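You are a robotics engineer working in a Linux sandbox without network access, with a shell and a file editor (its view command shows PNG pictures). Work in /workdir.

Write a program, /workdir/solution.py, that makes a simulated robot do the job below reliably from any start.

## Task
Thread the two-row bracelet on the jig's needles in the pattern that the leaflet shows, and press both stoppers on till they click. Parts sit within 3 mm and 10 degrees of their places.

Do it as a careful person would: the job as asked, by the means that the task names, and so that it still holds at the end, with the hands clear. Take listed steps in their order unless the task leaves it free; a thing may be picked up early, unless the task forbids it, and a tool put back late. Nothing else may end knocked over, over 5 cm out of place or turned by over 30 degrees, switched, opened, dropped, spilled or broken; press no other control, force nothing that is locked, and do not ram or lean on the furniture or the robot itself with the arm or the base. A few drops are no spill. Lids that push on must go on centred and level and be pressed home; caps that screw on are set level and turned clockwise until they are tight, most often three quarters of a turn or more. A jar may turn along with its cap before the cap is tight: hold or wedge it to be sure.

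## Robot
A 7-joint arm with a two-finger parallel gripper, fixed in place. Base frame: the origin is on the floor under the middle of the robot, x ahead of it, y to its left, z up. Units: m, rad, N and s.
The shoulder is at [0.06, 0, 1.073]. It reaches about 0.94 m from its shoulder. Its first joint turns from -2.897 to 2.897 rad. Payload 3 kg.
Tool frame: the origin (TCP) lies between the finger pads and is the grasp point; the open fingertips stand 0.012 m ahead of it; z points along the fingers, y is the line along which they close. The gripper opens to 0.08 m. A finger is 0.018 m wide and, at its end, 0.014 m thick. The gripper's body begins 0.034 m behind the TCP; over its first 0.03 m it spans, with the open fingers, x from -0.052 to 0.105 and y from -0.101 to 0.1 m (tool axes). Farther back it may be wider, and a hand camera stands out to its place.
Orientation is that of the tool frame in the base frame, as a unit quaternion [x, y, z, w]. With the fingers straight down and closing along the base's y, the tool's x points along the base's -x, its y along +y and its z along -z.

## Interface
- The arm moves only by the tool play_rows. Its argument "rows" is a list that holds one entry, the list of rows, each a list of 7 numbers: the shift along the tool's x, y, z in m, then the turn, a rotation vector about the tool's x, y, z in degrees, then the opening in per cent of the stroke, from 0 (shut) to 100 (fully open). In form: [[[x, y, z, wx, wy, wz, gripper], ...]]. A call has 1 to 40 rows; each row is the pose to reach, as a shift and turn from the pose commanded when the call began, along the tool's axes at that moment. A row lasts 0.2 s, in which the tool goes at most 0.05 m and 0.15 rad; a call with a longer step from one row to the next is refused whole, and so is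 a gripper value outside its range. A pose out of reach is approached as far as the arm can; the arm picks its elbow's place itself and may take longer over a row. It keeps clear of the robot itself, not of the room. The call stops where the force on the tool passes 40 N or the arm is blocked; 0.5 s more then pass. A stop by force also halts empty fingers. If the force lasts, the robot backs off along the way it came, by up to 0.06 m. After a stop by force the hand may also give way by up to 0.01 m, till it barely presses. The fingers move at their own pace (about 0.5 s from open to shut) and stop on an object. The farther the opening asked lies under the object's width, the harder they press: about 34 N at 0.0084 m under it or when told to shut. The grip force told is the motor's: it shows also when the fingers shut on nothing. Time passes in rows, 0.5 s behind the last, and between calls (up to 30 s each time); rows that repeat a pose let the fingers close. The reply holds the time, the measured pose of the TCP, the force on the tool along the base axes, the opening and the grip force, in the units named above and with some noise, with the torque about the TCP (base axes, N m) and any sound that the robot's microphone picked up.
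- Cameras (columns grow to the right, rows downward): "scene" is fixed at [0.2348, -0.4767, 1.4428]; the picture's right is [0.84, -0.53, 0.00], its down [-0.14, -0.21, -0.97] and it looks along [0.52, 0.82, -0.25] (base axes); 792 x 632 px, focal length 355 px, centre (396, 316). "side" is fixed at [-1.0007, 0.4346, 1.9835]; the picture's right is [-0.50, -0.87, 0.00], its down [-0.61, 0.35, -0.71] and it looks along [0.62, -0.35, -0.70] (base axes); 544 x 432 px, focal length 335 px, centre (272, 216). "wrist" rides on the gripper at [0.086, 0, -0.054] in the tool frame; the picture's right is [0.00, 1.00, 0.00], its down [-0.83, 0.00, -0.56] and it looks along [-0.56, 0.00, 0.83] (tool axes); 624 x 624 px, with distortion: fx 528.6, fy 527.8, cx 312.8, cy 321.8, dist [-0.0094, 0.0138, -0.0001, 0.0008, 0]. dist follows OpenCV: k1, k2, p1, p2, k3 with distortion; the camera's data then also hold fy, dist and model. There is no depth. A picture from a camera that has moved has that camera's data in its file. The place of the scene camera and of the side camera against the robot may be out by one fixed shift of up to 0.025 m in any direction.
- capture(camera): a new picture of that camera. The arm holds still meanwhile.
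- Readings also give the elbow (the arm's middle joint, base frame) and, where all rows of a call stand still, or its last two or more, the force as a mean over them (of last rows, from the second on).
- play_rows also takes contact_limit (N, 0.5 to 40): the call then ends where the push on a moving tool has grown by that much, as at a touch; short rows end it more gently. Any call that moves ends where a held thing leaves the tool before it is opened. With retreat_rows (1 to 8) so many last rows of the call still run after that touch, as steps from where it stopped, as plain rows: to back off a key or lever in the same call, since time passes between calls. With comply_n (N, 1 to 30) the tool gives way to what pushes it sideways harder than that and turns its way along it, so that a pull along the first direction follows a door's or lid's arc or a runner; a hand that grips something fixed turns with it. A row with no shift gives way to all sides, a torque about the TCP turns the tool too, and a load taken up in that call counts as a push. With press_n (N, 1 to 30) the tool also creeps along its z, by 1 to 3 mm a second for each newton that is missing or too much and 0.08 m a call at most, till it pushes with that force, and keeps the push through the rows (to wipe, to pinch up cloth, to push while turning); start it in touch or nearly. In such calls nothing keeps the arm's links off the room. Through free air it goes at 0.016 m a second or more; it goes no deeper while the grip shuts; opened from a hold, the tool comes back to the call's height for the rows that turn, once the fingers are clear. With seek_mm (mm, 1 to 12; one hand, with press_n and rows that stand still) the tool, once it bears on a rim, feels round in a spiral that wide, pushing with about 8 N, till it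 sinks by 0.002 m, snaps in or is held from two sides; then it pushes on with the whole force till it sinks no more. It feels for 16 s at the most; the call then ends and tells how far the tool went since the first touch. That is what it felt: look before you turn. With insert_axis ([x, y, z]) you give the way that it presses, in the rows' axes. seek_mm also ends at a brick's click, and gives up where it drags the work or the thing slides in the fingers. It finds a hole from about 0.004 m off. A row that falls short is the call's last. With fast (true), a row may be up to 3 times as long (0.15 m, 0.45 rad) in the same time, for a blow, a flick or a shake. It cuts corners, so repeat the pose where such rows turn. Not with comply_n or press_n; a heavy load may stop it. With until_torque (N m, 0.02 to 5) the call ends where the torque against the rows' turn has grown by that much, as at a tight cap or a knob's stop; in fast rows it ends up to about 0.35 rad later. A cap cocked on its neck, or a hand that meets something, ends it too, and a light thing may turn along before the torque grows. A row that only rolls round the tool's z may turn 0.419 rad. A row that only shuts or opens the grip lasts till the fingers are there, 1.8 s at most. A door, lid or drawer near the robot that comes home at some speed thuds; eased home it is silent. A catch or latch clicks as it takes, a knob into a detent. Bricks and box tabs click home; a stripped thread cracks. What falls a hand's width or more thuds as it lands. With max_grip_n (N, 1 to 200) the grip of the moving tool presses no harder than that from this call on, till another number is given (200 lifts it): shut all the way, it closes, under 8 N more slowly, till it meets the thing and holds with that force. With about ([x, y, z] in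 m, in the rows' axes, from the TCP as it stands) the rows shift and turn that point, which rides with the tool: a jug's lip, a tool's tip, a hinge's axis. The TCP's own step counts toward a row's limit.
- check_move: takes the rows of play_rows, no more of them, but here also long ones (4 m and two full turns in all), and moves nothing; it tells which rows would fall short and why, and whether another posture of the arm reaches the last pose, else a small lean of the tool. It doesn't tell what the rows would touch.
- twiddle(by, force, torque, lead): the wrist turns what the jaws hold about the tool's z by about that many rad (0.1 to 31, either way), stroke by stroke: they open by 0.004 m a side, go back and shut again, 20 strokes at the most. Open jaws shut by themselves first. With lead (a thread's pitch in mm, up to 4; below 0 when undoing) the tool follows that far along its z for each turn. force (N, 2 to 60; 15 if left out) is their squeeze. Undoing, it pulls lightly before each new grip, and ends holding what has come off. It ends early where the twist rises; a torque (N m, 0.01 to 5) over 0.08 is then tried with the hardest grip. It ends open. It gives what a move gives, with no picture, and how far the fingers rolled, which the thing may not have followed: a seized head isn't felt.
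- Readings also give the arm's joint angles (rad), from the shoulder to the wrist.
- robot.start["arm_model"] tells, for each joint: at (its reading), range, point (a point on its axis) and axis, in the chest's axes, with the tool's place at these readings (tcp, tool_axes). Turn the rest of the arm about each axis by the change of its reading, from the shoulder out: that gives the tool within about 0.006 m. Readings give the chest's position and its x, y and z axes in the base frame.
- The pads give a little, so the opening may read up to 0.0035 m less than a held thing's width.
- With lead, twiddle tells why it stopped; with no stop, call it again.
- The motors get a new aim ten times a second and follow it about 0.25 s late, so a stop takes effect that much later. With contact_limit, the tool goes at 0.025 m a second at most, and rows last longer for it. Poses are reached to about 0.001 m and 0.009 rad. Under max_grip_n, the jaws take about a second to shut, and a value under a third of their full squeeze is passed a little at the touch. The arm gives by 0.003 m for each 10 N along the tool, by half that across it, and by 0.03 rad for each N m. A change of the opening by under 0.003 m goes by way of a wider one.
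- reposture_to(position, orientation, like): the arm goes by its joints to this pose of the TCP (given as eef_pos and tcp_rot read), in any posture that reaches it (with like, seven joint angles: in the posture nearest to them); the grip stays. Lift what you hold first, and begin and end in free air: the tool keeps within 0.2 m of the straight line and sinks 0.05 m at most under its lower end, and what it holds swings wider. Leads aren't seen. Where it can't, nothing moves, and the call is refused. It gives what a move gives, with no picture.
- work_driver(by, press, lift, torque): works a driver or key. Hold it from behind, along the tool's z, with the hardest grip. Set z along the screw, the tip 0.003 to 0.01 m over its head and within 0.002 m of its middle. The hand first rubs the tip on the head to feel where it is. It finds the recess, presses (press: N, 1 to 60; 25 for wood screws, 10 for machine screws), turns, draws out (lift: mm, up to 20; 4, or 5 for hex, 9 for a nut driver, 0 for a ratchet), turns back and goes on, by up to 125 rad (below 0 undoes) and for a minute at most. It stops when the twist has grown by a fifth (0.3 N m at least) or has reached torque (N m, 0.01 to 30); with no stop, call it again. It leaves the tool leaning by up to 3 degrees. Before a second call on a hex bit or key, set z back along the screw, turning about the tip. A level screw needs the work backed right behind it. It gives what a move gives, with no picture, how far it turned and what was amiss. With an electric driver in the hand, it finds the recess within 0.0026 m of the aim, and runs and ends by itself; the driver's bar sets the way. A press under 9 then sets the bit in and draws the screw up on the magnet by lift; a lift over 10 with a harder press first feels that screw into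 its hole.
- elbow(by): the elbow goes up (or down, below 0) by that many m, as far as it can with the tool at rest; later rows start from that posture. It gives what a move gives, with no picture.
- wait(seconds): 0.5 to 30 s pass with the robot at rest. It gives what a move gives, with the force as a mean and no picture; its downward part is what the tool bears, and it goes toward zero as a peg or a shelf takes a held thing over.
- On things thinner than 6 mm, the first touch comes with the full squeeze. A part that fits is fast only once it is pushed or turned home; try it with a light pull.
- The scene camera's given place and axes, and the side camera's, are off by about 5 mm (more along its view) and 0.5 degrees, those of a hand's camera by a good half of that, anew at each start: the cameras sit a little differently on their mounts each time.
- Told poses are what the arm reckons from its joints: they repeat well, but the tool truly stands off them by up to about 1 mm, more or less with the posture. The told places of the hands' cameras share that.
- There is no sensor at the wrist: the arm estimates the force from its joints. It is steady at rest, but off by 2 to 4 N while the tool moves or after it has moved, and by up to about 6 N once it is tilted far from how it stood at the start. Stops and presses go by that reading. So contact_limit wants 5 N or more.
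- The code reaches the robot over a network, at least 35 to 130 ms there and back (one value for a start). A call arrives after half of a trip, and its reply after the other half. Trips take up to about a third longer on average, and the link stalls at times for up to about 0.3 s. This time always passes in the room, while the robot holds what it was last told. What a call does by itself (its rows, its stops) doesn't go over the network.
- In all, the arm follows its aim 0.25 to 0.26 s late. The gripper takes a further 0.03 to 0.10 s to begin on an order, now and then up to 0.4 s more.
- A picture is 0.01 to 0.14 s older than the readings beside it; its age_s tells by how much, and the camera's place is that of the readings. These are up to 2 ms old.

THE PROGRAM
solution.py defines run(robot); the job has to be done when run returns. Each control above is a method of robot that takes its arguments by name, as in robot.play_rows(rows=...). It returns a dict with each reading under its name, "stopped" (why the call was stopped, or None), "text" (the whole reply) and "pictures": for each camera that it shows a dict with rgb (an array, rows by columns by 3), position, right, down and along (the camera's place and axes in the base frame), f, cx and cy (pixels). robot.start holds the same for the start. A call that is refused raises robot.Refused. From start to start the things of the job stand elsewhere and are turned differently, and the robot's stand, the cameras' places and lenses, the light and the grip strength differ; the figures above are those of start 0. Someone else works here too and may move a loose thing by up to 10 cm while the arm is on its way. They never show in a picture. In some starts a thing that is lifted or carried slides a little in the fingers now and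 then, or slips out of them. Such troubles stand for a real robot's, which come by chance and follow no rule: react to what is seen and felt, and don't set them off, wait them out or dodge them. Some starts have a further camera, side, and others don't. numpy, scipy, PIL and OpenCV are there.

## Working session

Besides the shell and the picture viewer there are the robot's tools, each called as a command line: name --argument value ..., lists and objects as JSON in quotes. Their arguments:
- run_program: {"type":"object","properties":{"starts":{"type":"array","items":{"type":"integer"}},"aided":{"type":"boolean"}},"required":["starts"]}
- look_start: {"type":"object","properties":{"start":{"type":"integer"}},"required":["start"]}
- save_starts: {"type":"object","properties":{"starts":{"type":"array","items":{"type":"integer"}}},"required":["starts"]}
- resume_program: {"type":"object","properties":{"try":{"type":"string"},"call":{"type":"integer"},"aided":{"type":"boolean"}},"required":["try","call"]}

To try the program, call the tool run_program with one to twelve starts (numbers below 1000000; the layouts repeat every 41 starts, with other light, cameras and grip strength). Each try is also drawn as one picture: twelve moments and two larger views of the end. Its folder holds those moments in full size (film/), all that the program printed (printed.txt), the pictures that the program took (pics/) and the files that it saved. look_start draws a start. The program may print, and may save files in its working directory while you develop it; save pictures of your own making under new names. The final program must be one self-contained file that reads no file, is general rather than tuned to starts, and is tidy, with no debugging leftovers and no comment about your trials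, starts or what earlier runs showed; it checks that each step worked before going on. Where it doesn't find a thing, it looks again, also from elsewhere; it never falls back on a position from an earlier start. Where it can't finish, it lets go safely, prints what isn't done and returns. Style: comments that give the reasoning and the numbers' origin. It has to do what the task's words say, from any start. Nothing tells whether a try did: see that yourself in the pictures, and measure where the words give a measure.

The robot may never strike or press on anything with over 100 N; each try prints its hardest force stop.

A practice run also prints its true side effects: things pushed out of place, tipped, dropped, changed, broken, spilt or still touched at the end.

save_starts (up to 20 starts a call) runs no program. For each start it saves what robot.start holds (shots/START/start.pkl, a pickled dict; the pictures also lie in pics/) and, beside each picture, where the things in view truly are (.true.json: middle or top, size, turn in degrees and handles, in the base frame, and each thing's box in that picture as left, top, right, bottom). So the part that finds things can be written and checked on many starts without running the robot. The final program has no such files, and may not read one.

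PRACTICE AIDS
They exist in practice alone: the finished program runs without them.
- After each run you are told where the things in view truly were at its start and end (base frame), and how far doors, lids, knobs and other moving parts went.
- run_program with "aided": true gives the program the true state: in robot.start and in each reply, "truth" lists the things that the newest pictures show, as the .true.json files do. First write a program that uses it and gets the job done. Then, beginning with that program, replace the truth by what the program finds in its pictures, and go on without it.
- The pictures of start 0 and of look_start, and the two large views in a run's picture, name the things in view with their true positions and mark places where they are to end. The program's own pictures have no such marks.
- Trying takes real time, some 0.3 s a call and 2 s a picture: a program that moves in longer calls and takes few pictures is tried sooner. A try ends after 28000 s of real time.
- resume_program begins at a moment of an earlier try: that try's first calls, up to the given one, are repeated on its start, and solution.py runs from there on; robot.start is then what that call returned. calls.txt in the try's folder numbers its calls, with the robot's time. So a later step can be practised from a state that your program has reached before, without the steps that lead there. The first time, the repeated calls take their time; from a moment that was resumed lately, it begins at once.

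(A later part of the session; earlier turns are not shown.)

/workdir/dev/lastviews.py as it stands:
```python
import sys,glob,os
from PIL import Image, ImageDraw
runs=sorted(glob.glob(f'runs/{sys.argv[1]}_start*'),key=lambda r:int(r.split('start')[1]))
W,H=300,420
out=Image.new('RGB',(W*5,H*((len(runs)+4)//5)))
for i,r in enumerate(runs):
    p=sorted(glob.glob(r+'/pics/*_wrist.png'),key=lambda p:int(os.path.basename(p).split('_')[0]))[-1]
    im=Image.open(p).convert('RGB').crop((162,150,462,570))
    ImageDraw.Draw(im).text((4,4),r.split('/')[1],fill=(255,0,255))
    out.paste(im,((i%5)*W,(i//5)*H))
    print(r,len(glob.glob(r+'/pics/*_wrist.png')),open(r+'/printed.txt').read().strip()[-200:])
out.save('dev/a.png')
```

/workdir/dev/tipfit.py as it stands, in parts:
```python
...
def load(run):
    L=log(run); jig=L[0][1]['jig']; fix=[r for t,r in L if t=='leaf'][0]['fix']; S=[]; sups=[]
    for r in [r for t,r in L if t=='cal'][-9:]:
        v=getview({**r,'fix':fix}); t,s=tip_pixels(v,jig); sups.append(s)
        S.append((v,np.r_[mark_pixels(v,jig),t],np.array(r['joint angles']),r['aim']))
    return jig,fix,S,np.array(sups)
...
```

View /workdir/dev/a.png

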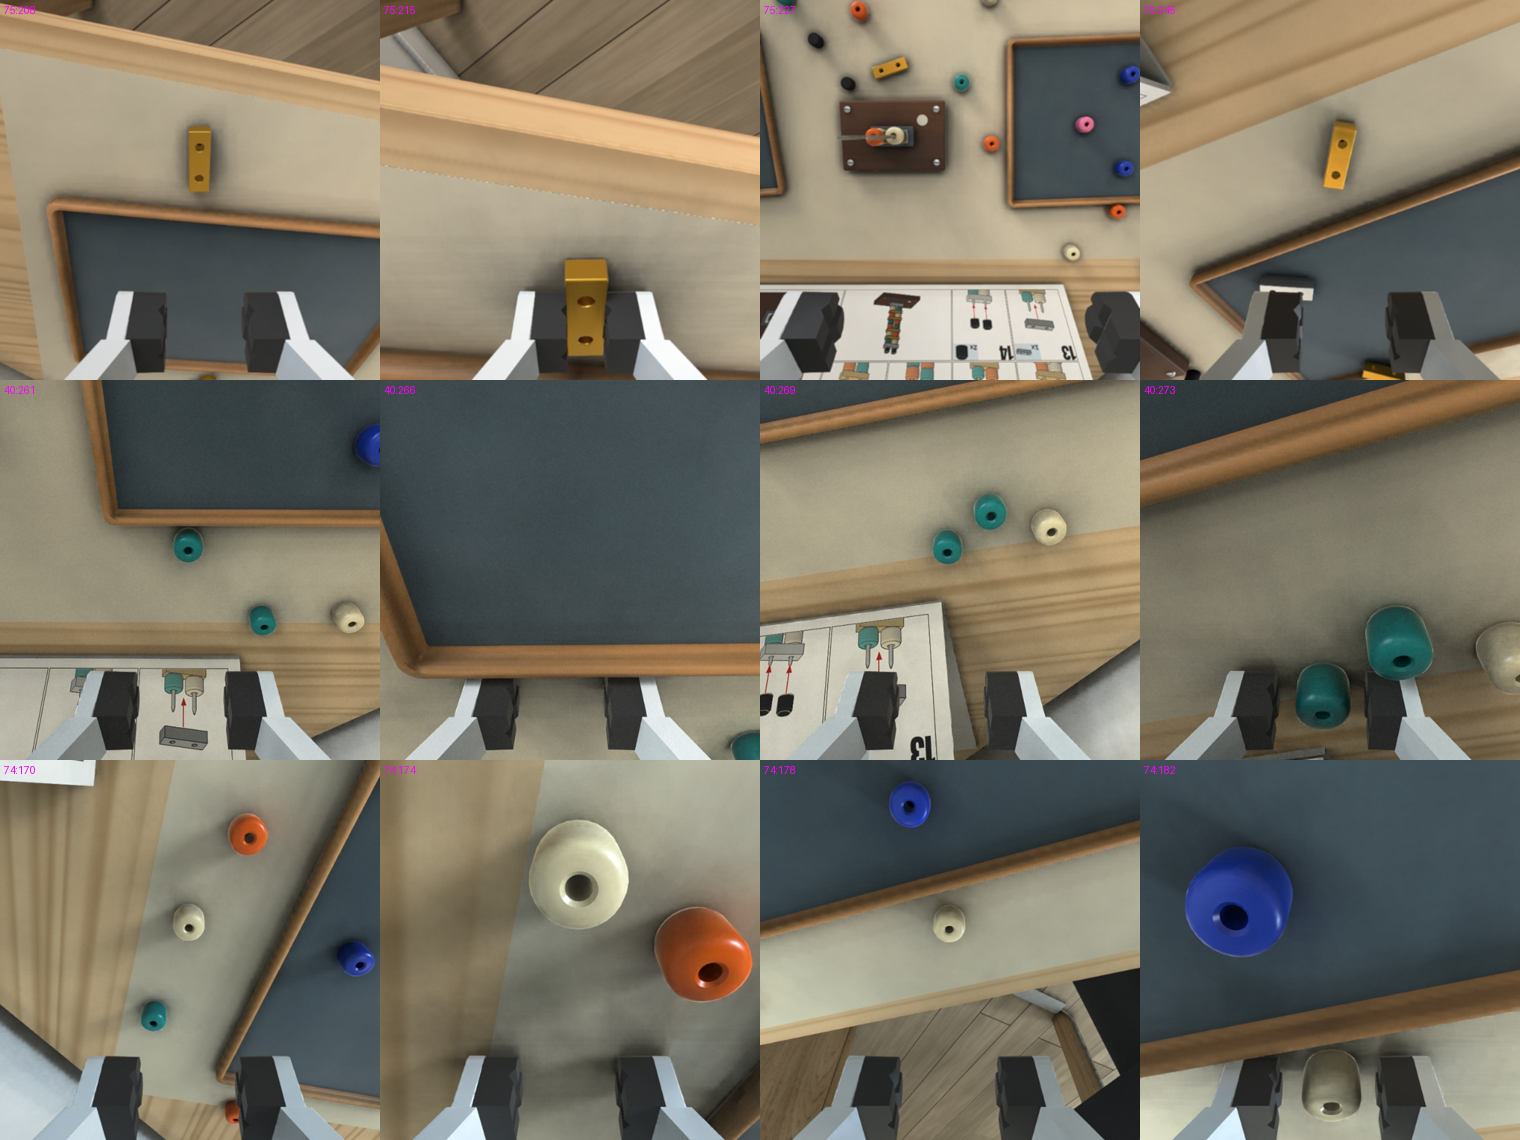

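run_program --starts '[287,288,289,290,291,292,293,294,295,296,319]' --aided false

```text
start 287: the program ran to its end; ended at 749 s after 504 calls; force stops 0; side effects: none; picture: runs/057_start287/film.png
truly, at the start (base frame, m): end bar middle [0.589, 0.428, 0.749], turned 36.0 degrees; teal barrel bead middle [0.111, 0.634, 0.747], turned -12.0 degrees; cream barrel bead middle [0.192, 0.573, 0.747], turned -25.0 degrees; spacer bar middle [0.436, 0.403, 0.744], turned -2.0 degrees; cream barrel bead middle [0.35, 0.439, 0.747], turned 113.0 degrees; orange barrel bead middle [0.3, 0.473, 0.747], turned 50.0 degrees; spacer bar middle [0.692, 0.423, 0.744], turned 126.0 degrees; teal barrel bead middle [0.237, 0.485, 0.747], turned 159.0 degrees; orange barrel bead middle [0.255, 0.442, 0.747], turned -72.0 degrees; spacer bar middle [0.609, 0.358, 0.748], turned 60.0 degrees; orange barrel bead middle [0.124, 0.586, 0.747], turned 59.0 degrees; spacer bar middle [0.549, 0.149, 0.744], turned -131.0 degrees; teal barrel bead middle [0.368, 0.394, 0.747], turned 83.0 degrees; end bar middle [0.488, 0.238, 0.745], turned -87.0 degrees; bead stopper middle [0.592, 0.241, 0.751], turned -68.0 degrees; bead stopper middle [0.537, 0.426, 0.747], turned 38.0 degrees
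truly, at the end (base frame, m): end bar middle [0.406, 0.506, 0.896], turned -45.0 degrees; teal barrel bead middle [0.398, 0.512, 0.777], turned -13.0 degrees; cream barrel bead middle [0.399, 0.512, 0.8], turned -107.0 degrees; spacer bar middle [0.406, 0.506, 0.872], turned -45.0 degrees; cream barrel bead middle [0.413, 0.498, 0.777], turned -171.0 degrees; orange barrel bead middle [0.399, 0.513, 0.823], turned 30.0 degrees; spacer bar middle [0.406, 0.506, 0.849], turned 135.0 degrees; orange barrel bead middle [0.399, 0.513, 0.861], turned 126.0 degrees; teal barrel bead middle [0.399, 0.513, 0.838], turned 140.0 degrees; teal barrel bead middle [0.413, 0.499, 0.883], turned 107.0 degrees; orange barrel bead middle [0.413, 0.499, 0.838], turned -71.0 degrees; spacer bar middle [0.406, 0.506, 0.789], turned 135.0 degrees; orange barrel bead middle [0.413, 0.499, 0.8], turned 68.0 degrees; cream barrel bead middle [0.399, 0.513, 0.883], turned 11.0 degrees; spacer bar middle [0.407, 0.506, 0.811], turned -45.0 degrees; cream barrel bead middle [0.413, 0.499, 0.861], turned -80.0 degrees
The bracelet is threaded as the leaflet shows, and both stoppers have clicked.

start 288: the program ran to its end; ended at 691 s after 478 calls; force stops 0; side effects: none; picture: runs/057_start288/film.png
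truly, at the start (base frame, m): end bar middle [0.625, -0.138, 0.749], turned 135.0 degrees; teal barrel bead middle [0.676, 0.417, 0.747], turned 156.0 degrees; cream barrel bead middle [0.487, -0.018, 0.747], turned -112.0 degrees; spacer bar middle [0.566, -0.232, 0.748], turned 93.0 degrees; orange barrel bead middle [0.446, 0.1, 0.747], turned -177.0 degrees; spacer bar middle [0.405, 0.028, 0.744], turned -70.0 degrees; teal barrel bead middle [0.585, 0.376, 0.751], turned -175.0 degrees; teal barrel bead middle [0.504, 0.095, 0.747], turned -45.0 degrees; orange barrel bead middle [0.445, 0.268, 0.747], turned -114.0 degrees; spacer bar middle [0.438, -0.1, 0.744], turned 115.0 degrees; orange barrel bead middle [0.432, 0.144, 0.747], turned -173.0 degrees; cream barrel bead middle [0.447, 0.207, 0.747], turned 70.0 degrees; spacer bar middle [0.441, -0.191, 0.744], turned 83.0 degrees; end bar middle [0.64, -0.222, 0.749], turned -137.0 degrees; bead stopper middle [0.663, -0.292, 0.751], turned -33.0 degrees; bead stopper middle [0.417, -0.35, 0.747], turned -156.0 degrees
truly, at the end (base frame, m): end bar middle [0.574, 0.07, 0.765], turned 90.0 degrees; teal barrel bead middle [0.574, 0.081, 0.838], turned -150.0 degrees; cream barrel bead middle [0.574, 0.081, 0.8], turned -112.0 degrees; spacer bar middle [0.574, 0.07, 0.789], turned 93.0 degrees; cream barrel bead middle [0.574, 0.06, 0.861], turned -36.0 degrees; orange barrel bead middle [0.574, 0.081, 0.823], turned 158.0 degrees; spacer bar middle [0.574, 0.071, 0.849], turned -90.0 degrees; orange barrel bead middle [0.574, 0.081, 0.861], turned -59.0 degrees; teal barrel bead middle [0.574, 0.081, 0.777], turned -175.0 degrees; teal barrel bead middle [0.574, 0.061, 0.883], turned 44.0 degrees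; orange barrel bead middle [0.574, 0.061, 0.838], turned -23.0 degrees; spacer bar middle [0.574, 0.07, 0.872], turned 90.0 degrees; orange barrel bead middle [0.573, 0.061, 0.8], turned -173.0 degrees; cream barrel bead middle [0.574, 0.081, 0.883], turned 159.0 degrees; spacer bar middle [0.574, 0.07, 0.811], turned 89.0 degrees; cream barrel bead middle [0.574, 0.061, 0.777], turned -171.0 degrees
The bracelet is threaded as the leaflet shows, and both stoppers have clicked.

start 289: the program ran to its end; ended at 760 s after 522 calls; force stops 0; side effects: none; picture: runs/057_start289/film.png
truly, at the start (base frame, m): end bar middle [0.519, 0.338, 0.749], turned 5.0 degrees; spacer bar middle [0.301, 0.375, 0.744], turned 50.0 degrees; spacer bar middle [0.312, 0.284, 0.744], turned -169.0 degrees; spacer bar middle [0.582, 0.311, 0.748], turned 117.0 degrees; spacer bar middle [0.662, 0.379, 0.744], turned 128.0 degrees; end bar middle [0.597, 0.093, 0.745], turned 63.0 degrees; bead stopper middle [0.529, 0.18, 0.751], turned -180.0 degrees; bead stopper middle [0.594, 0.383, 0.747], turned 4.0 degrees; two-hole bar tray middle [0.528, 0.256, 0.745], turned -46.0 degrees
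truly, at the end (base frame, m): end bar middle [0.356, 0.456, 0.896], turned -46.0 degrees; teal barrel bead middle [0.362, 0.449, 0.823], turned -132.0 degrees; cream barrel bead middle [0.363, 0.448, 0.777], turned 87.0 degrees; spacer bar middle [0.356, 0.457, 0.811], turned 135.0 degrees; cream barrel bead middle [0.349, 0.463, 0.8], turned 23.0 degrees; orange barrel bead middle [0.349, 0.463, 0.823], turned 175.0 degrees; spacer bar middle [0.355, 0.456, 0.789], turned 135.0 degrees; orange barrel bead middle [0.363, 0.449, 0.8], turned -96.0 degrees; teal barrel bead middle [0.349, 0.463, 0.777], turned -42.0 degrees; teal barrel bead middle [0.349, 0.463, 0.838], turned -97.0 degrees; orange barrel bead middle [0.363, 0.448, 0.838], turned 128.0 degrees; spacer bar middle [0.356, 0.455, 0.872], turned 135.0 degrees; orange barrel bead middle [0.348, 0.462, 0.861], turned -44.0 degrees; cream barrel bead middle [0.349, 0.463, 0.883], turned -82.0 degrees; spacer bar middle [0.356, 0.456, 0.849], turned 135.0 degrees; cream barrel bead middle [0.363, 0.449, 0.861], turned 145.0 degrees
The bracelet is threaded as the leaflet shows, and both stoppers have clicked.

start 290: the program ran to its end; ended at 718 s after 488 calls; force stops 0; side effects: none; picture: runs/057_start290/film.png
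truly, at the start (base frame, m): end bar middle [0.465, -0.296, 0.745], turned -81.0 degrees; teal barrel bead middle [0.632, 0.473, 0.747], turned 165.0 degrees; cream barrel bead middle [0.629, 0.117, 0.747], turned 7.0 degrees; spacer bar middle [0.614, -0.055, 0.744], turned -36.0 degrees; cream barrel bead middle [0.526, 0.088, 0.747], turned -93.0 degrees; orange barrel bead middle [0.614, 0.211, 0.751], turned -17.0 degrees; spacer bar middle [0.553, 0.015, 0.744], turned 63.0 degrees; orange barrel bead middle [0.665, 0.238, 0.751], turned -59.0 degrees; teal barrel bead middle [0.69, 0.478, 0.747], turned -5.0 degrees; teal barrel bead middle [0.522, 0.335, 0.751], turned 129.0 degrees; orange barrel bead middle [0.466, 0.42, 0.747], turned 10.0 degrees; spacer bar middle [0.464, 0.006, 0.744], turned 48.0 degrees; orange barrel bead middle [0.486, 0.126, 0.747], turned 64.0 degrees; cream barrel bead middle [0.455, 0.356, 0.747], turned 9.0 degrees; spacer bar middle [0.659, -0.246, 0.748], turned 149.0 degrees; cream barrel bead middle [0.463, 0.07, 0.747], turned -9.0 degrees
truly, at the end (base frame, m): end bar middle [0.609, 0.036, 0.765], turned -88.0 degrees; teal barrel bead middle [0.61, 0.025, 0.823], turned -175.0 degrees; cream barrel bead middle [0.61, 0.046, 0.883], turned -13.0 degrees; spacer bar middle [0.61, 0.036, 0.849], turned 89.0 degrees; cream barrel bead middle [0.61, 0.026, 0.861], turned 2.0 degrees; orange barrel bead middle [0.609, 0.026, 0.8], turned -16.0 degrees; spacer bar middle [0.61, 0.036, 0.872], turned 90.0 degrees; orange barrel bead middle [0.61, 0.045, 0.861], turned 31.0 degrees; teal barrel bead middle [0.609, 0.025, 0.883], turned 40.0 degrees; teal barrel bead middle [0.609, 0.045, 0.838], turned 49.0 degrees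; orange barrel bead middle [0.61, 0.025, 0.838], turned -30.0 degrees; spacer bar middle [0.609, 0.035, 0.789], turned 90.0 degrees; orange barrel bead middle [0.609, 0.046, 0.823], turned 67.0 degrees; cream barrel bead middle [0.609, 0.026, 0.777], turned 9.0 degrees; spacer bar middle [0.61, 0.035, 0.811], turned 90.0 degrees; cream barrel bead middle [0.609, 0.046, 0.8], turned -15.0 degrees
The bracelet is threaded as the leaflet shows, and both stoppers have clicked.

start 291: the program ran to its end; ended at 758 s after 505 calls; force stops 0; side effects: none; picture: runs/057_start291/film.png
truly, at the start (base frame, m): end bar middle [0.396, 0.324, 0.745], turned 85.0 degrees; teal barrel bead middle [0.175, 0.408, 0.747], turned 4.0 degrees; cream barrel bead middle [0.342, 0.475, 0.747], turned -30.0 degrees; spacer bar middle [0.519, 0.263, 0.748], turned 64.0 degrees; cream barrel bead middle [0.074, 0.523, 0.747], turned 78.0 degrees; orange barrel bead middle [0.281, 0.742, 0.747], turned -69.0 degrees; spacer bar middle [0.699, 0.314, 0.744], turned 98.0 degrees; orange barrel bead middle [0.009, 0.605, 0.747], turned -45.0 degrees; teal barrel bead middle [0.114, 0.722, 0.747], turned -41.0 degrees; teal barrel bead middle [0.331, 0.315, 0.747], turned 133.0 degrees; orange barrel bead middle [0.356, 0.61, 0.747], turned -10.0 degrees; spacer bar middle [0.629, 0.339, 0.744], turned -141.0 degrees; orange barrel bead middle [0.208, 0.588, 0.751], turned 139.0 degrees; cream barrel bead middle [0.028, 0.654, 0.747], turned 144.0 degrees; spacer bar middle [0.291, 0.373, 0.744], turned -139.0 degrees; cream barrel bead middle [0.224, 0.39, 0.747], turned -106.0 degrees
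truly, at the end (base frame, m): end bar middle [0.406, 0.406, 0.896], turned 135.0 degrees; teal barrel bead middle [0.399, 0.413, 0.777], turned 39.0 degrees; cream barrel bead middle [0.413, 0.399, 0.861], turned -67.0 degrees; spacer bar middle [0.405, 0.405, 0.872], turned -44.0 degrees; cream barrel bead middle [0.412, 0.399, 0.777], turned 77.0 degrees; orange barrel bead middle [0.413, 0.398, 0.838], turned -43.0 degrees; spacer bar middle [0.406, 0.406, 0.789], turned 134.0 degrees; orange barrel bead middle [0.399, 0.413, 0.823], turned -46.0 degrees; teal barrel bead middle [0.413, 0.399, 0.823], turned -37.0 degrees; teal barrel bead middle [0.399, 0.413, 0.838], turned 179.0 degrees; orange barrel bead middle [0.399, 0.413, 0.861], turned 49.0 degrees; spacer bar middle [0.405, 0.406, 0.849], turned -44.0 degrees; orange barrel bead middle [0.413, 0.399, 0.8], turned 139.0 degrees; cream barrel bead middle [0.399, 0.413, 0.884], turned 148.0 degrees; spacer bar middle [0.406, 0.406, 0.811], turned -46.0 degrees; cream barrel bead middle [0.399, 0.413, 0.8], turned -92.0 degrees
The bracelet is threaded as the leaflet shows, and both stoppers have clicked.

start 292: the program ran to its end; ended at 790 s after 531 calls; force stops 1, the hardest at 40 N; side effects: none; picture: runs/057_start292/film.png
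truly, at the start (base frame, m): end bar middle [0.345, -0.043, 0.745], turned 118.0 degrees; cream barrel bead middle [0.432, 0.327, 0.747], turned 147.0 degrees; spacer bar middle [0.389, 0.258, 0.744], turned -155.0 degrees; cream barrel bead middle [0.513, 0.354, 0.747], turned 77.0 degrees; orange barrel bead middle [0.346, 0.286, 0.747], turned -12.0 degrees; spacer bar middle [0.557, -0.148, 0.744], turned 4.0 degrees; teal barrel bead middle [0.454, 0.369, 0.747], turned 111.0 degrees; spacer bar middle [0.339, 0.032, 0.744], turned -40.0 degrees; spacer bar middle [0.639, 0.053, 0.744], turned 144.0 degrees; end bar middle [0.442, 0.086, 0.749], turned -53.0 degrees; bead stopper middle [0.613, 0.116, 0.747], turned -49.0 degrees; bead stopper middle [0.429, -0.039, 0.751], turned 59.0 degrees; two-hole bar tray middle [0.483, 0.023, 0.745], turned -90.0 degrees
truly, at the end (base frame, m): end bar middle [0.503, 0.283, 0.896], turned 90.0 degrees; teal barrel bead middle [0.503, 0.274, 0.883], turned 22.0 degrees; cream barrel bead middle [0.503, 0.293, 0.8], turned -115.0 degrees; spacer bar middle [0.504, 0.283, 0.789], turned -90.0 degrees; cream barrel bead middle [0.503, 0.273, 0.861], turned 75.0 degrees; orange barrel bead middle [0.503, 0.273, 0.8], turned -13.0 degrees; spacer bar middle [0.503, 0.283, 0.872], turned 90.0 degrees; orange barrel bead middle [0.504, 0.293, 0.861], turned -92.0 degrees; teal barrel bead middle [0.504, 0.293, 0.838], turned 114.0 degrees; teal barrel bead middle [0.503, 0.293, 0.777], turned -44.0 degrees; orange barrel bead middle [0.503, 0.293, 0.823], turned -140.0 degrees; spacer bar middle [0.503, 0.284, 0.849], turned 90.0 degrees; orange barrel bead middle [0.504, 0.273, 0.838], turned 66.0 degrees; cream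 barrel bead middle [0.503, 0.273, 0.777], turned 9.0 degrees; spacer bar middle [0.503, 0.283, 0.811], turned 90.0 degrees; cream barrel bead middle [0.504, 0.293, 0.883], turned 94.0 degrees
The bracelet is threaded as the leaflet shows, and both stoppers have clicked.

start 293: the program ran to its end; ended at 710 s after 471 calls; force stops 0; side effects: none; picture: runs/057_start293/film.png
truly, at the start (base frame, m): end bar middle [0.634, 0.367, 0.745], turned -172.0 degrees; teal barrel bead middle [0.28, 0.694, 0.747], turned -106.0 degrees; cream barrel bead middle [0.178, 0.807, 0.747], turned -178.0 degrees; spacer bar middle [0.332, 0.28, 0.744], turned 34.0 degrees; cream barrel bead middle [0.151, 0.443, 0.747], turned -132.0 degrees; orange barrel bead middle [0.19, 0.449, 0.747], turned -25.0 degrees; spacer bar middle [0.295, 0.342, 0.744], turned -109.0 degrees; orange barrel bead middle [-0.06, 0.663, 0.747], turned -17.0 degrees; teal barrel bead middle [0.269, 0.442, 0.747], turned 47.0 degrees; teal barrel bead middle [0.22, 0.389, 0.747], turned -89.0 degrees; orange barrel bead middle [0.044, 0.765, 0.747], turned 170.0 degrees; spacer bar middle [0.559, 0.397, 0.744], turned -30.0 degrees; orange barrel bead middle [0.088, 0.645, 0.751], turned -96.0 degrees; cream barrel bead middle [0.25, 0.603, 0.751], turned -109.0 degrees; spacer bar middle [0.285, 0.4, 0.744], turned 164.0 degrees; cream barrel bead middle [0.216, 0.57, 0.751], turned -93.0 degrees
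truly, at the end (base frame, m): end bar middle [0.356, 0.456, 0.896], turned 135.0 degrees; teal barrel bead middle [0.362, 0.449, 0.823], turned -142.0 degrees; cream barrel bead middle [0.348, 0.463, 0.883], turned -113.0 degrees; spacer bar middle [0.356, 0.456, 0.811], turned -45.0 degrees; cream barrel bead middle [0.349, 0.463, 0.8], turned -132.0 degrees; orange barrel bead middle [0.349, 0.463, 0.823], turned -24.0 degrees; spacer bar middle [0.356, 0.456, 0.789], turned -45.0 degrees; orange barrel bead middle [0.349, 0.463, 0.861], turned -20.0 degrees; teal barrel bead middle [0.363, 0.449, 0.883], turned 160.0 degrees; teal barrel bead middle [0.349, 0.463, 0.777], turned -88.0 degrees; orange barrel bead middle [0.363, 0.449, 0.838], turned 173.0 degrees; spacer bar middle [0.356, 0.455, 0.872], turned -45.0 degrees; orange barrel bead middle [0.363, 0.449, 0.8], turned -97.0 degrees; cream barrel bead middle [0.364, 0.449, 0.861], turned -144.0 degrees; spacer bar middle [0.356, 0.455, 0.849], turned 135.0 degrees; cream barrel bead middle [0.363, 0.449, 0.777], turned -93.0 degrees
The bracelet is threaded as the leaflet shows, and both stoppers have clicked.

start 294: the program ran to its end; ended at 677 s after 479 calls; force stops 0; side effects: none; picture: runs/057_start294/film.png
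truly, at the start (base frame, m): end bar middle [0.18, -0.642, 0.749], turned 141.0 degrees; teal barrel bead middle [0.677, -0.064, 0.747], turned 149.0 degrees; cream barrel bead middle [0.462, -0.11, 0.747], turned 95.0 degrees; spacer bar middle [0.344, -0.472, 0.744], turned 146.0 degrees; cream barrel bead middle [0.623, -0.123, 0.751], turned 17.0 degrees; orange barrel bead middle [0.786, -0.172, 0.747], turned 67.0 degrees; spacer bar middle [0.277, -0.765, 0.744], turned -57.0 degrees; orange barrel bead middle [0.434, -0.273, 0.747], turned 86.0 degrees; teal barrel bead middle [0.358, -0.318, 0.747], turned -26.0 degrees; teal barrel bead middle [0.339, -0.375, 0.747], turned 136.0 degrees; orange barrel bead middle [0.589, -0.002, 0.747], turned 0.0 degrees; spacer bar middle [0.274, -0.37, 0.744], turned 171.0 degrees; orange barrel bead middle [0.688, -0.321, 0.747], turned 16.0 degrees; cream barrel bead middle [0.3, -0.305, 0.747], turned 22.0 degrees; spacer bar middle [0.153, -0.428, 0.744], turned 70.0 degrees; cream barrel bead middle [0.405, -0.334, 0.747], turned 134.0 degrees
truly, at the end (base frame, m): end bar middle [0.405, -0.405, 0.896], turned -135.0 degrees; teal barrel bead middle [0.413, -0.4, 0.777], turned 155.0 degrees; cream barrel bead middle [0.412, -0.399, 0.8], turned 96.0 degrees; spacer bar middle [0.405, -0.406, 0.872], turned 45.0 degrees; cream barrel bead middle [0.399, -0.413, 0.777], turned 20.0 degrees; orange barrel bead middle [0.413, -0.398, 0.861], turned 112.0 degrees; spacer bar middle [0.405, -0.406, 0.849], turned 45.0 degrees; orange barrel bead middle [0.398, -0.413, 0.838], turned 86.0 degrees; teal barrel bead middle [0.413, -0.399, 0.838], turned 76.0 degrees; teal barrel bead middle [0.399, -0.413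, 0.883], turned -133.0 degrees; orange barrel bead middle [0.399, -0.413, 0.8], turned 0.0 degrees; spacer bar middle [0.406, -0.405, 0.811], turned -135.0 degrees; orange barrel bead middle [0.413, -0.399, 0.823], turned 1.0 degrees; cream barrel bead middle [0.399, -0.413, 0.861], turned 22.0 degrees; spacer bar middle [0.406, -0.406, 0.789], turned 45.0 degrees; cream barrel bead middle [0.413, -0.399, 0.883], turned 44.0 degrees
The bracelet is threaded as the leaflet shows, and both stoppers have clicked.

start 295: the program ran to its end; ended at 686 s after 476 calls; force stops 2, the hardest at 40 N; side effects: none; picture: runs/057_start295/film.png
truly, at the start (base frame, m): end bar middle [0.523, 0.388, 0.745], turned -152.0 degrees; teal barrel bead middle [-0.001, 0.487, 0.747], turned -82.0 degrees; cream barrel bead middle [0.006, 0.63, 0.751], turned -130.0 degrees; spacer bar middle [0.208, 0.397, 0.744], turned 133.0 degrees; cream barrel bead middle [0.248, 0.327, 0.747], turned -125.0 degrees; orange barrel bead middle [0.173, 0.476, 0.747], turned 162.0 degrees; spacer bar middle [0.147, 0.33, 0.744], turned 179.0 degrees; orange barrel bead middle [0.089, 0.42, 0.747], turned 40.0 degrees; teal barrel bead middle [0.043, 0.841, 0.747], turned 178.0 degrees; teal barrel bead middle [0.203, 0.284, 0.747], turned -90.0 degrees; orange barrel bead middle [0.206, 0.662, 0.747], turned 124.0 degrees; spacer bar middle [0.478, 0.216, 0.748], turned -10.0 degrees; orange barrel bead middle [0.077, 0.501, 0.751], turned 88.0 degrees; cream barrel bead middle [-0.112, 0.709, 0.747], turned 39.0 degrees; spacer bar middle [0.504, 0.159, 0.748], turned 165.0 degrees; cream barrel bead middle [0.144, 0.394, 0.747], turned 40.0 degrees
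truly, at the end (base frame, m): end bar middle [0.256, 0.456, 0.896], turned -45.0 degrees; teal barrel bead middle [0.248, 0.463, 0.777], turned -81.0 degrees; cream barrel bead middle [0.263, 0.449, 0.777], turned -129.0 degrees; spacer bar middle [0.256, 0.456, 0.872], turned 135.0 degrees; cream barrel bead middle [0.262, 0.449, 0.861], turned -118.0 degrees; orange barrel bead middle [0.262, 0.449, 0.838], turned 162.0 degrees; spacer bar middle [0.255, 0.456, 0.849], turned 135.0 degrees; orange barrel bead middle [0.263, 0.449, 0.8], turned 41.0 degrees; teal barrel bead middle [0.262, 0.449, 0.883], turned -131.0 degrees; teal barrel bead middle [0.262, 0.449, 0.823], turned -90.0 degrees; orange barrel bead middle [0.249, 0.463, 0.823], turned -170.0 degrees; spacer bar middle [0.255, 0.456, 0.789], turned -45.0 degrees; orange barrel bead middle [0.248, 0.463, 0.861], turned 158.0 degrees; cream barrel bead middle [0.248, 0.463, 0.8], turned 39.0 degrees; spacer bar middle [0.256, 0.456, 0.811], turned 136.0 degrees; cream barrel bead middle [0.248, 0.463, 0.883], turned 10.0 degrees
The bracelet is threaded as the leaflet shows, and both stoppers have clicked.

start 296: the program ran to its end; ended at 706 s after 492 calls; force stops 0; side effects: none; picture: runs/057_start296/film.png
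truly, at the start (base frame, m): end bar middle [0.26, -0.403, 0.749], turned 17.0 degrees; teal barrel bead middle [0.857, -0.021, 0.747], turned -153.0 degrees; cream barrel bead middle [0.523, 0.037, 0.747], turned -90.0 degrees; spacer bar middle [0.237, -0.262, 0.744], turned 134.0 degrees; cream barrel bead middle [0.3, -0.187, 0.747], turned 128.0 degrees; orange barrel bead middle [0.77, 0.055, 0.751], turned -165.0 degrees; spacer bar middle [0.36, -0.576, 0.744], turned 55.0 degrees; orange barrel bead middle [0.781, -0.084, 0.747], turned -67.0 degrees; teal barrel bead middle [0.827, 0.074, 0.747], turned 101.0 degrees; teal barrel bead middle [0.664, 0.083, 0.751], turned 71.0 degrees; orange barrel bead middle [0.507, -0.073, 0.747], turned -162.0 degrees; spacer bar middle [0.428, -0.485, 0.744], turned -119.0 degrees; orange barrel bead middle [0.569, -0.164, 0.747], turned 14.0 degrees; cream barrel bead middle [0.361, -0.124, 0.747], turned 132.0 degrees; spacer bar middle [0.404, -0.105, 0.744], turned 92.0 degrees; cream barrel bead middle [0.731, 0.085, 0.751], turned -44.0 degrees
truly, at the end (base frame, m): end bar middle [0.506, -0.206, 0.765], turned 45.0 degrees; teal barrel bead middle [0.499, -0.214, 0.884], turned -122.0 degrees; cream barrel bead middle [0.513, -0.199, 0.8], turned -90.0 degrees; spacer bar middle [0.506, -0.207, 0.812], turned -135.0 degrees; cream barrel bead middle [0.513, -0.199, 0.884], turned 154.0 degrees; orange barrel bead middle [0.499, -0.212, 0.8], turned -165.0 degrees; spacer bar middle [0.505, -0.206, 0.872], turned -134.0 degrees; orange barrel bead middle [0.512, -0.199, 0.823], turned -68.0 degrees; teal barrel bead middle [0.513, -0.199, 0.777], turned 115.0 degrees; teal barrel bead middle [0.513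, -0.199, 0.838], turned 160.0 degrees; orange barrel bead middle [0.499, -0.212, 0.838], turned -155.0 degrees; spacer bar middle [0.506, -0.206, 0.849], turned -135.0 degrees; orange barrel bead middle [0.513, -0.198, 0.861], turned 14.0 degrees; cream barrel bead middle [0.499, -0.212, 0.861], turned 133.0 degrees; spacer bar middle [0.506, -0.205, 0.789], turned 45.0 degrees; cream barrel bead middle [0.498, -0.213, 0.777], turned -54.0 degrees
The bracelet is threaded as the leaflet shows, and both stoppers have clicked.

start 319: the program ran to its end; ended at 685 s after 473 calls; force stops 0; side effects: none; picture: runs/057_start319/film.png
truly, at the start (base frame, m): end bar middle [0.123, -0.447, 0.745], turned 30.0 degrees; teal barrel bead middle [0.252, -0.522, 0.751], turned -139.0 degrees; cream barrel bead middle [0.187, -0.453, 0.747], turned -132.0 degrees; spacer bar middle [-0.143, -0.702, 0.744], turned 63.0 degrees; cream barrel bead middle [0.312, -0.435, 0.747], turned 88.0 degrees; orange barrel bead middle [0.094, -0.521, 0.747], turned -152.0 degrees; spacer bar middle [0.004, -0.51, 0.744], turned 137.0 degrees; orange barrel bead middle [0.26, -0.442, 0.747], turned 21.0 degrees; teal barrel bead middle [0.512, -0.488, 0.747], turned 88.0 degrees; teal barrel bead middle [0.479, -0.425, 0.747], turned -103.0 degrees; orange barrel bead middle [0.427, -0.693, 0.747], turned 95.0 degrees; spacer bar middle [-0.262, -0.579, 0.748], turned -170.0 degrees; orange barrel bead middle [0.47, -0.656, 0.747], turned -173.0 degrees; cream barrel bead middle [0.305, -0.713, 0.747], turned -15.0 degrees; spacer bar middle [-0.046, -0.581, 0.744], turned 91.0 degrees; cream barrel bead middle [0.042, -0.487, 0.747], turned -160.0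 degrees
truly, at the end (base frame, m): end bar middle [0.07, -0.574, 0.896], turned 0.0 degrees; teal barrel bead middle [0.08, -0.573, 0.777], turned -140.0 degrees; cream barrel bead middle [0.061, -0.573, 0.777], turned -127.0 degrees; spacer bar middle [0.07, -0.574, 0.849], turned 180.0 degrees; cream barrel bead middle [0.08, -0.573, 0.8], turned 53.0 degrees; orange barrel bead middle [0.081, -0.574, 0.861], turned -58.0 degrees; spacer bar middle [0.07, -0.574, 0.811], turned -180.0 degrees; orange barrel bead middle [0.061, -0.574, 0.8], turned -45.0 degrees; teal barrel bead middle [0.08, -0.574, 0.838], turned 87.0 degrees; teal barrel bead middle [0.061, -0.574, 0.883], turned -104.0 degrees; orange barrel bead middle [0.08, -0.574, 0.823], turned 146.0 degrees; spacer bar middle [0.07, -0.574, 0.789], turned 179.0 degrees; orange barrel bead middle [0.061, -0.574, 0.838], turned -158.0 degrees; cream barrel bead middle [0.081, -0.574, 0.883], turned 80.0 degrees; spacer bar middle [0.071, -0.573, 0.872], turned 0.0 degrees; cream barrel bead middle [0.06, -0.574, 0.861], turned -90.0 degrees
The bracelet is threaded as the leaflet shows, and both stoppers have clicked.
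```

```bash
cd /workdir; python dev/lastviews.py 057 | cut -c1-60; cat > dev/events.py <<'E'
# Counts, from the wrist camera's heights, the events of final-build tries: further surveys and repeated grasps.
import sys,glob,os,json,numpy as np
for r in sorted(glob.glob(f'runs/{sys.argv[1]}_start*'),key=lambda r:int(r.split('start')[1])):
    ps=sorted(glob.glob(r+'/pics/*_wrist.json'),key=lambda p:int(os.path.basename(p).split('_')[0]))
    n=[int(os.path.basename(p).split('_')[0]) for p in ps]
    z=np.array([(json.load(open(p))['position'][2]-0.74)*1e3 for p in ps])
    first=int(np.argmax(z<200))
    again=[(n[i-1],round(z[i-1])) for i in range(first,len(z)) if z[i]>320 and z[i-1]<=320]
    print(r,len(ps),'surveys after',again)
E
python dev/events.py 056; python dev/events.py 057
```

```text
runs/057_start287 123 The bracelet is threaded as the leafle
runs/057_start288 117 The bracelet is threaded as the leafle
runs/057_start289 129 The bracelet is threaded as the leafle
runs/057_start290 119 The bracelet is threaded as the leafle
runs/057_start291 126 The bracelet is threaded as the leafle
runs/057_start292 130 The bracelet is threaded as the leafle
runs/057_start293 117 The bracelet is threaded as the leafle
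runs/057_start294 117 The bracelet is threaded as the leafle
runs/057_start295 117 The bracelet is threaded as the leafle
runs/057_start296 117 The bracelet is threaded as the leafle
runs/057_start319 117 The bracelet is threaded as the leafle
runs/056_start38 117 surveys after []
runs/056_start39 117 surveys after []
runs/056_start40 121 surveys after []
runs/056_start69 119 surveys after []
runs/056_start70 117 surveys after []
runs/056_start71 119 surveys after []
runs/056_start72 119 surveys after []
runs/056_start74 119 surveys after []
runs/056_start75 128 surveys after [(215, 69)]
runs/056_start76 117 surveys after []
runs/057_start287 123 surveys after []
runs/057_start288 117 surveys after []
runs/057_start289 129 surveys after [(449, 173)]
runs/057_start290 119 surveys after []
runs/057_start291 126 surveys after [(411, 263)]
runs/057_start292 130 surveys after [(422, 264)]
runs/057_start293 117 surveys after []
runs/057_start294 117 surveys after []
runs/057_start295 117 surveys after []
runs/057_start296 117 surveys after []
runs/057_start319 117 surveys after []
```

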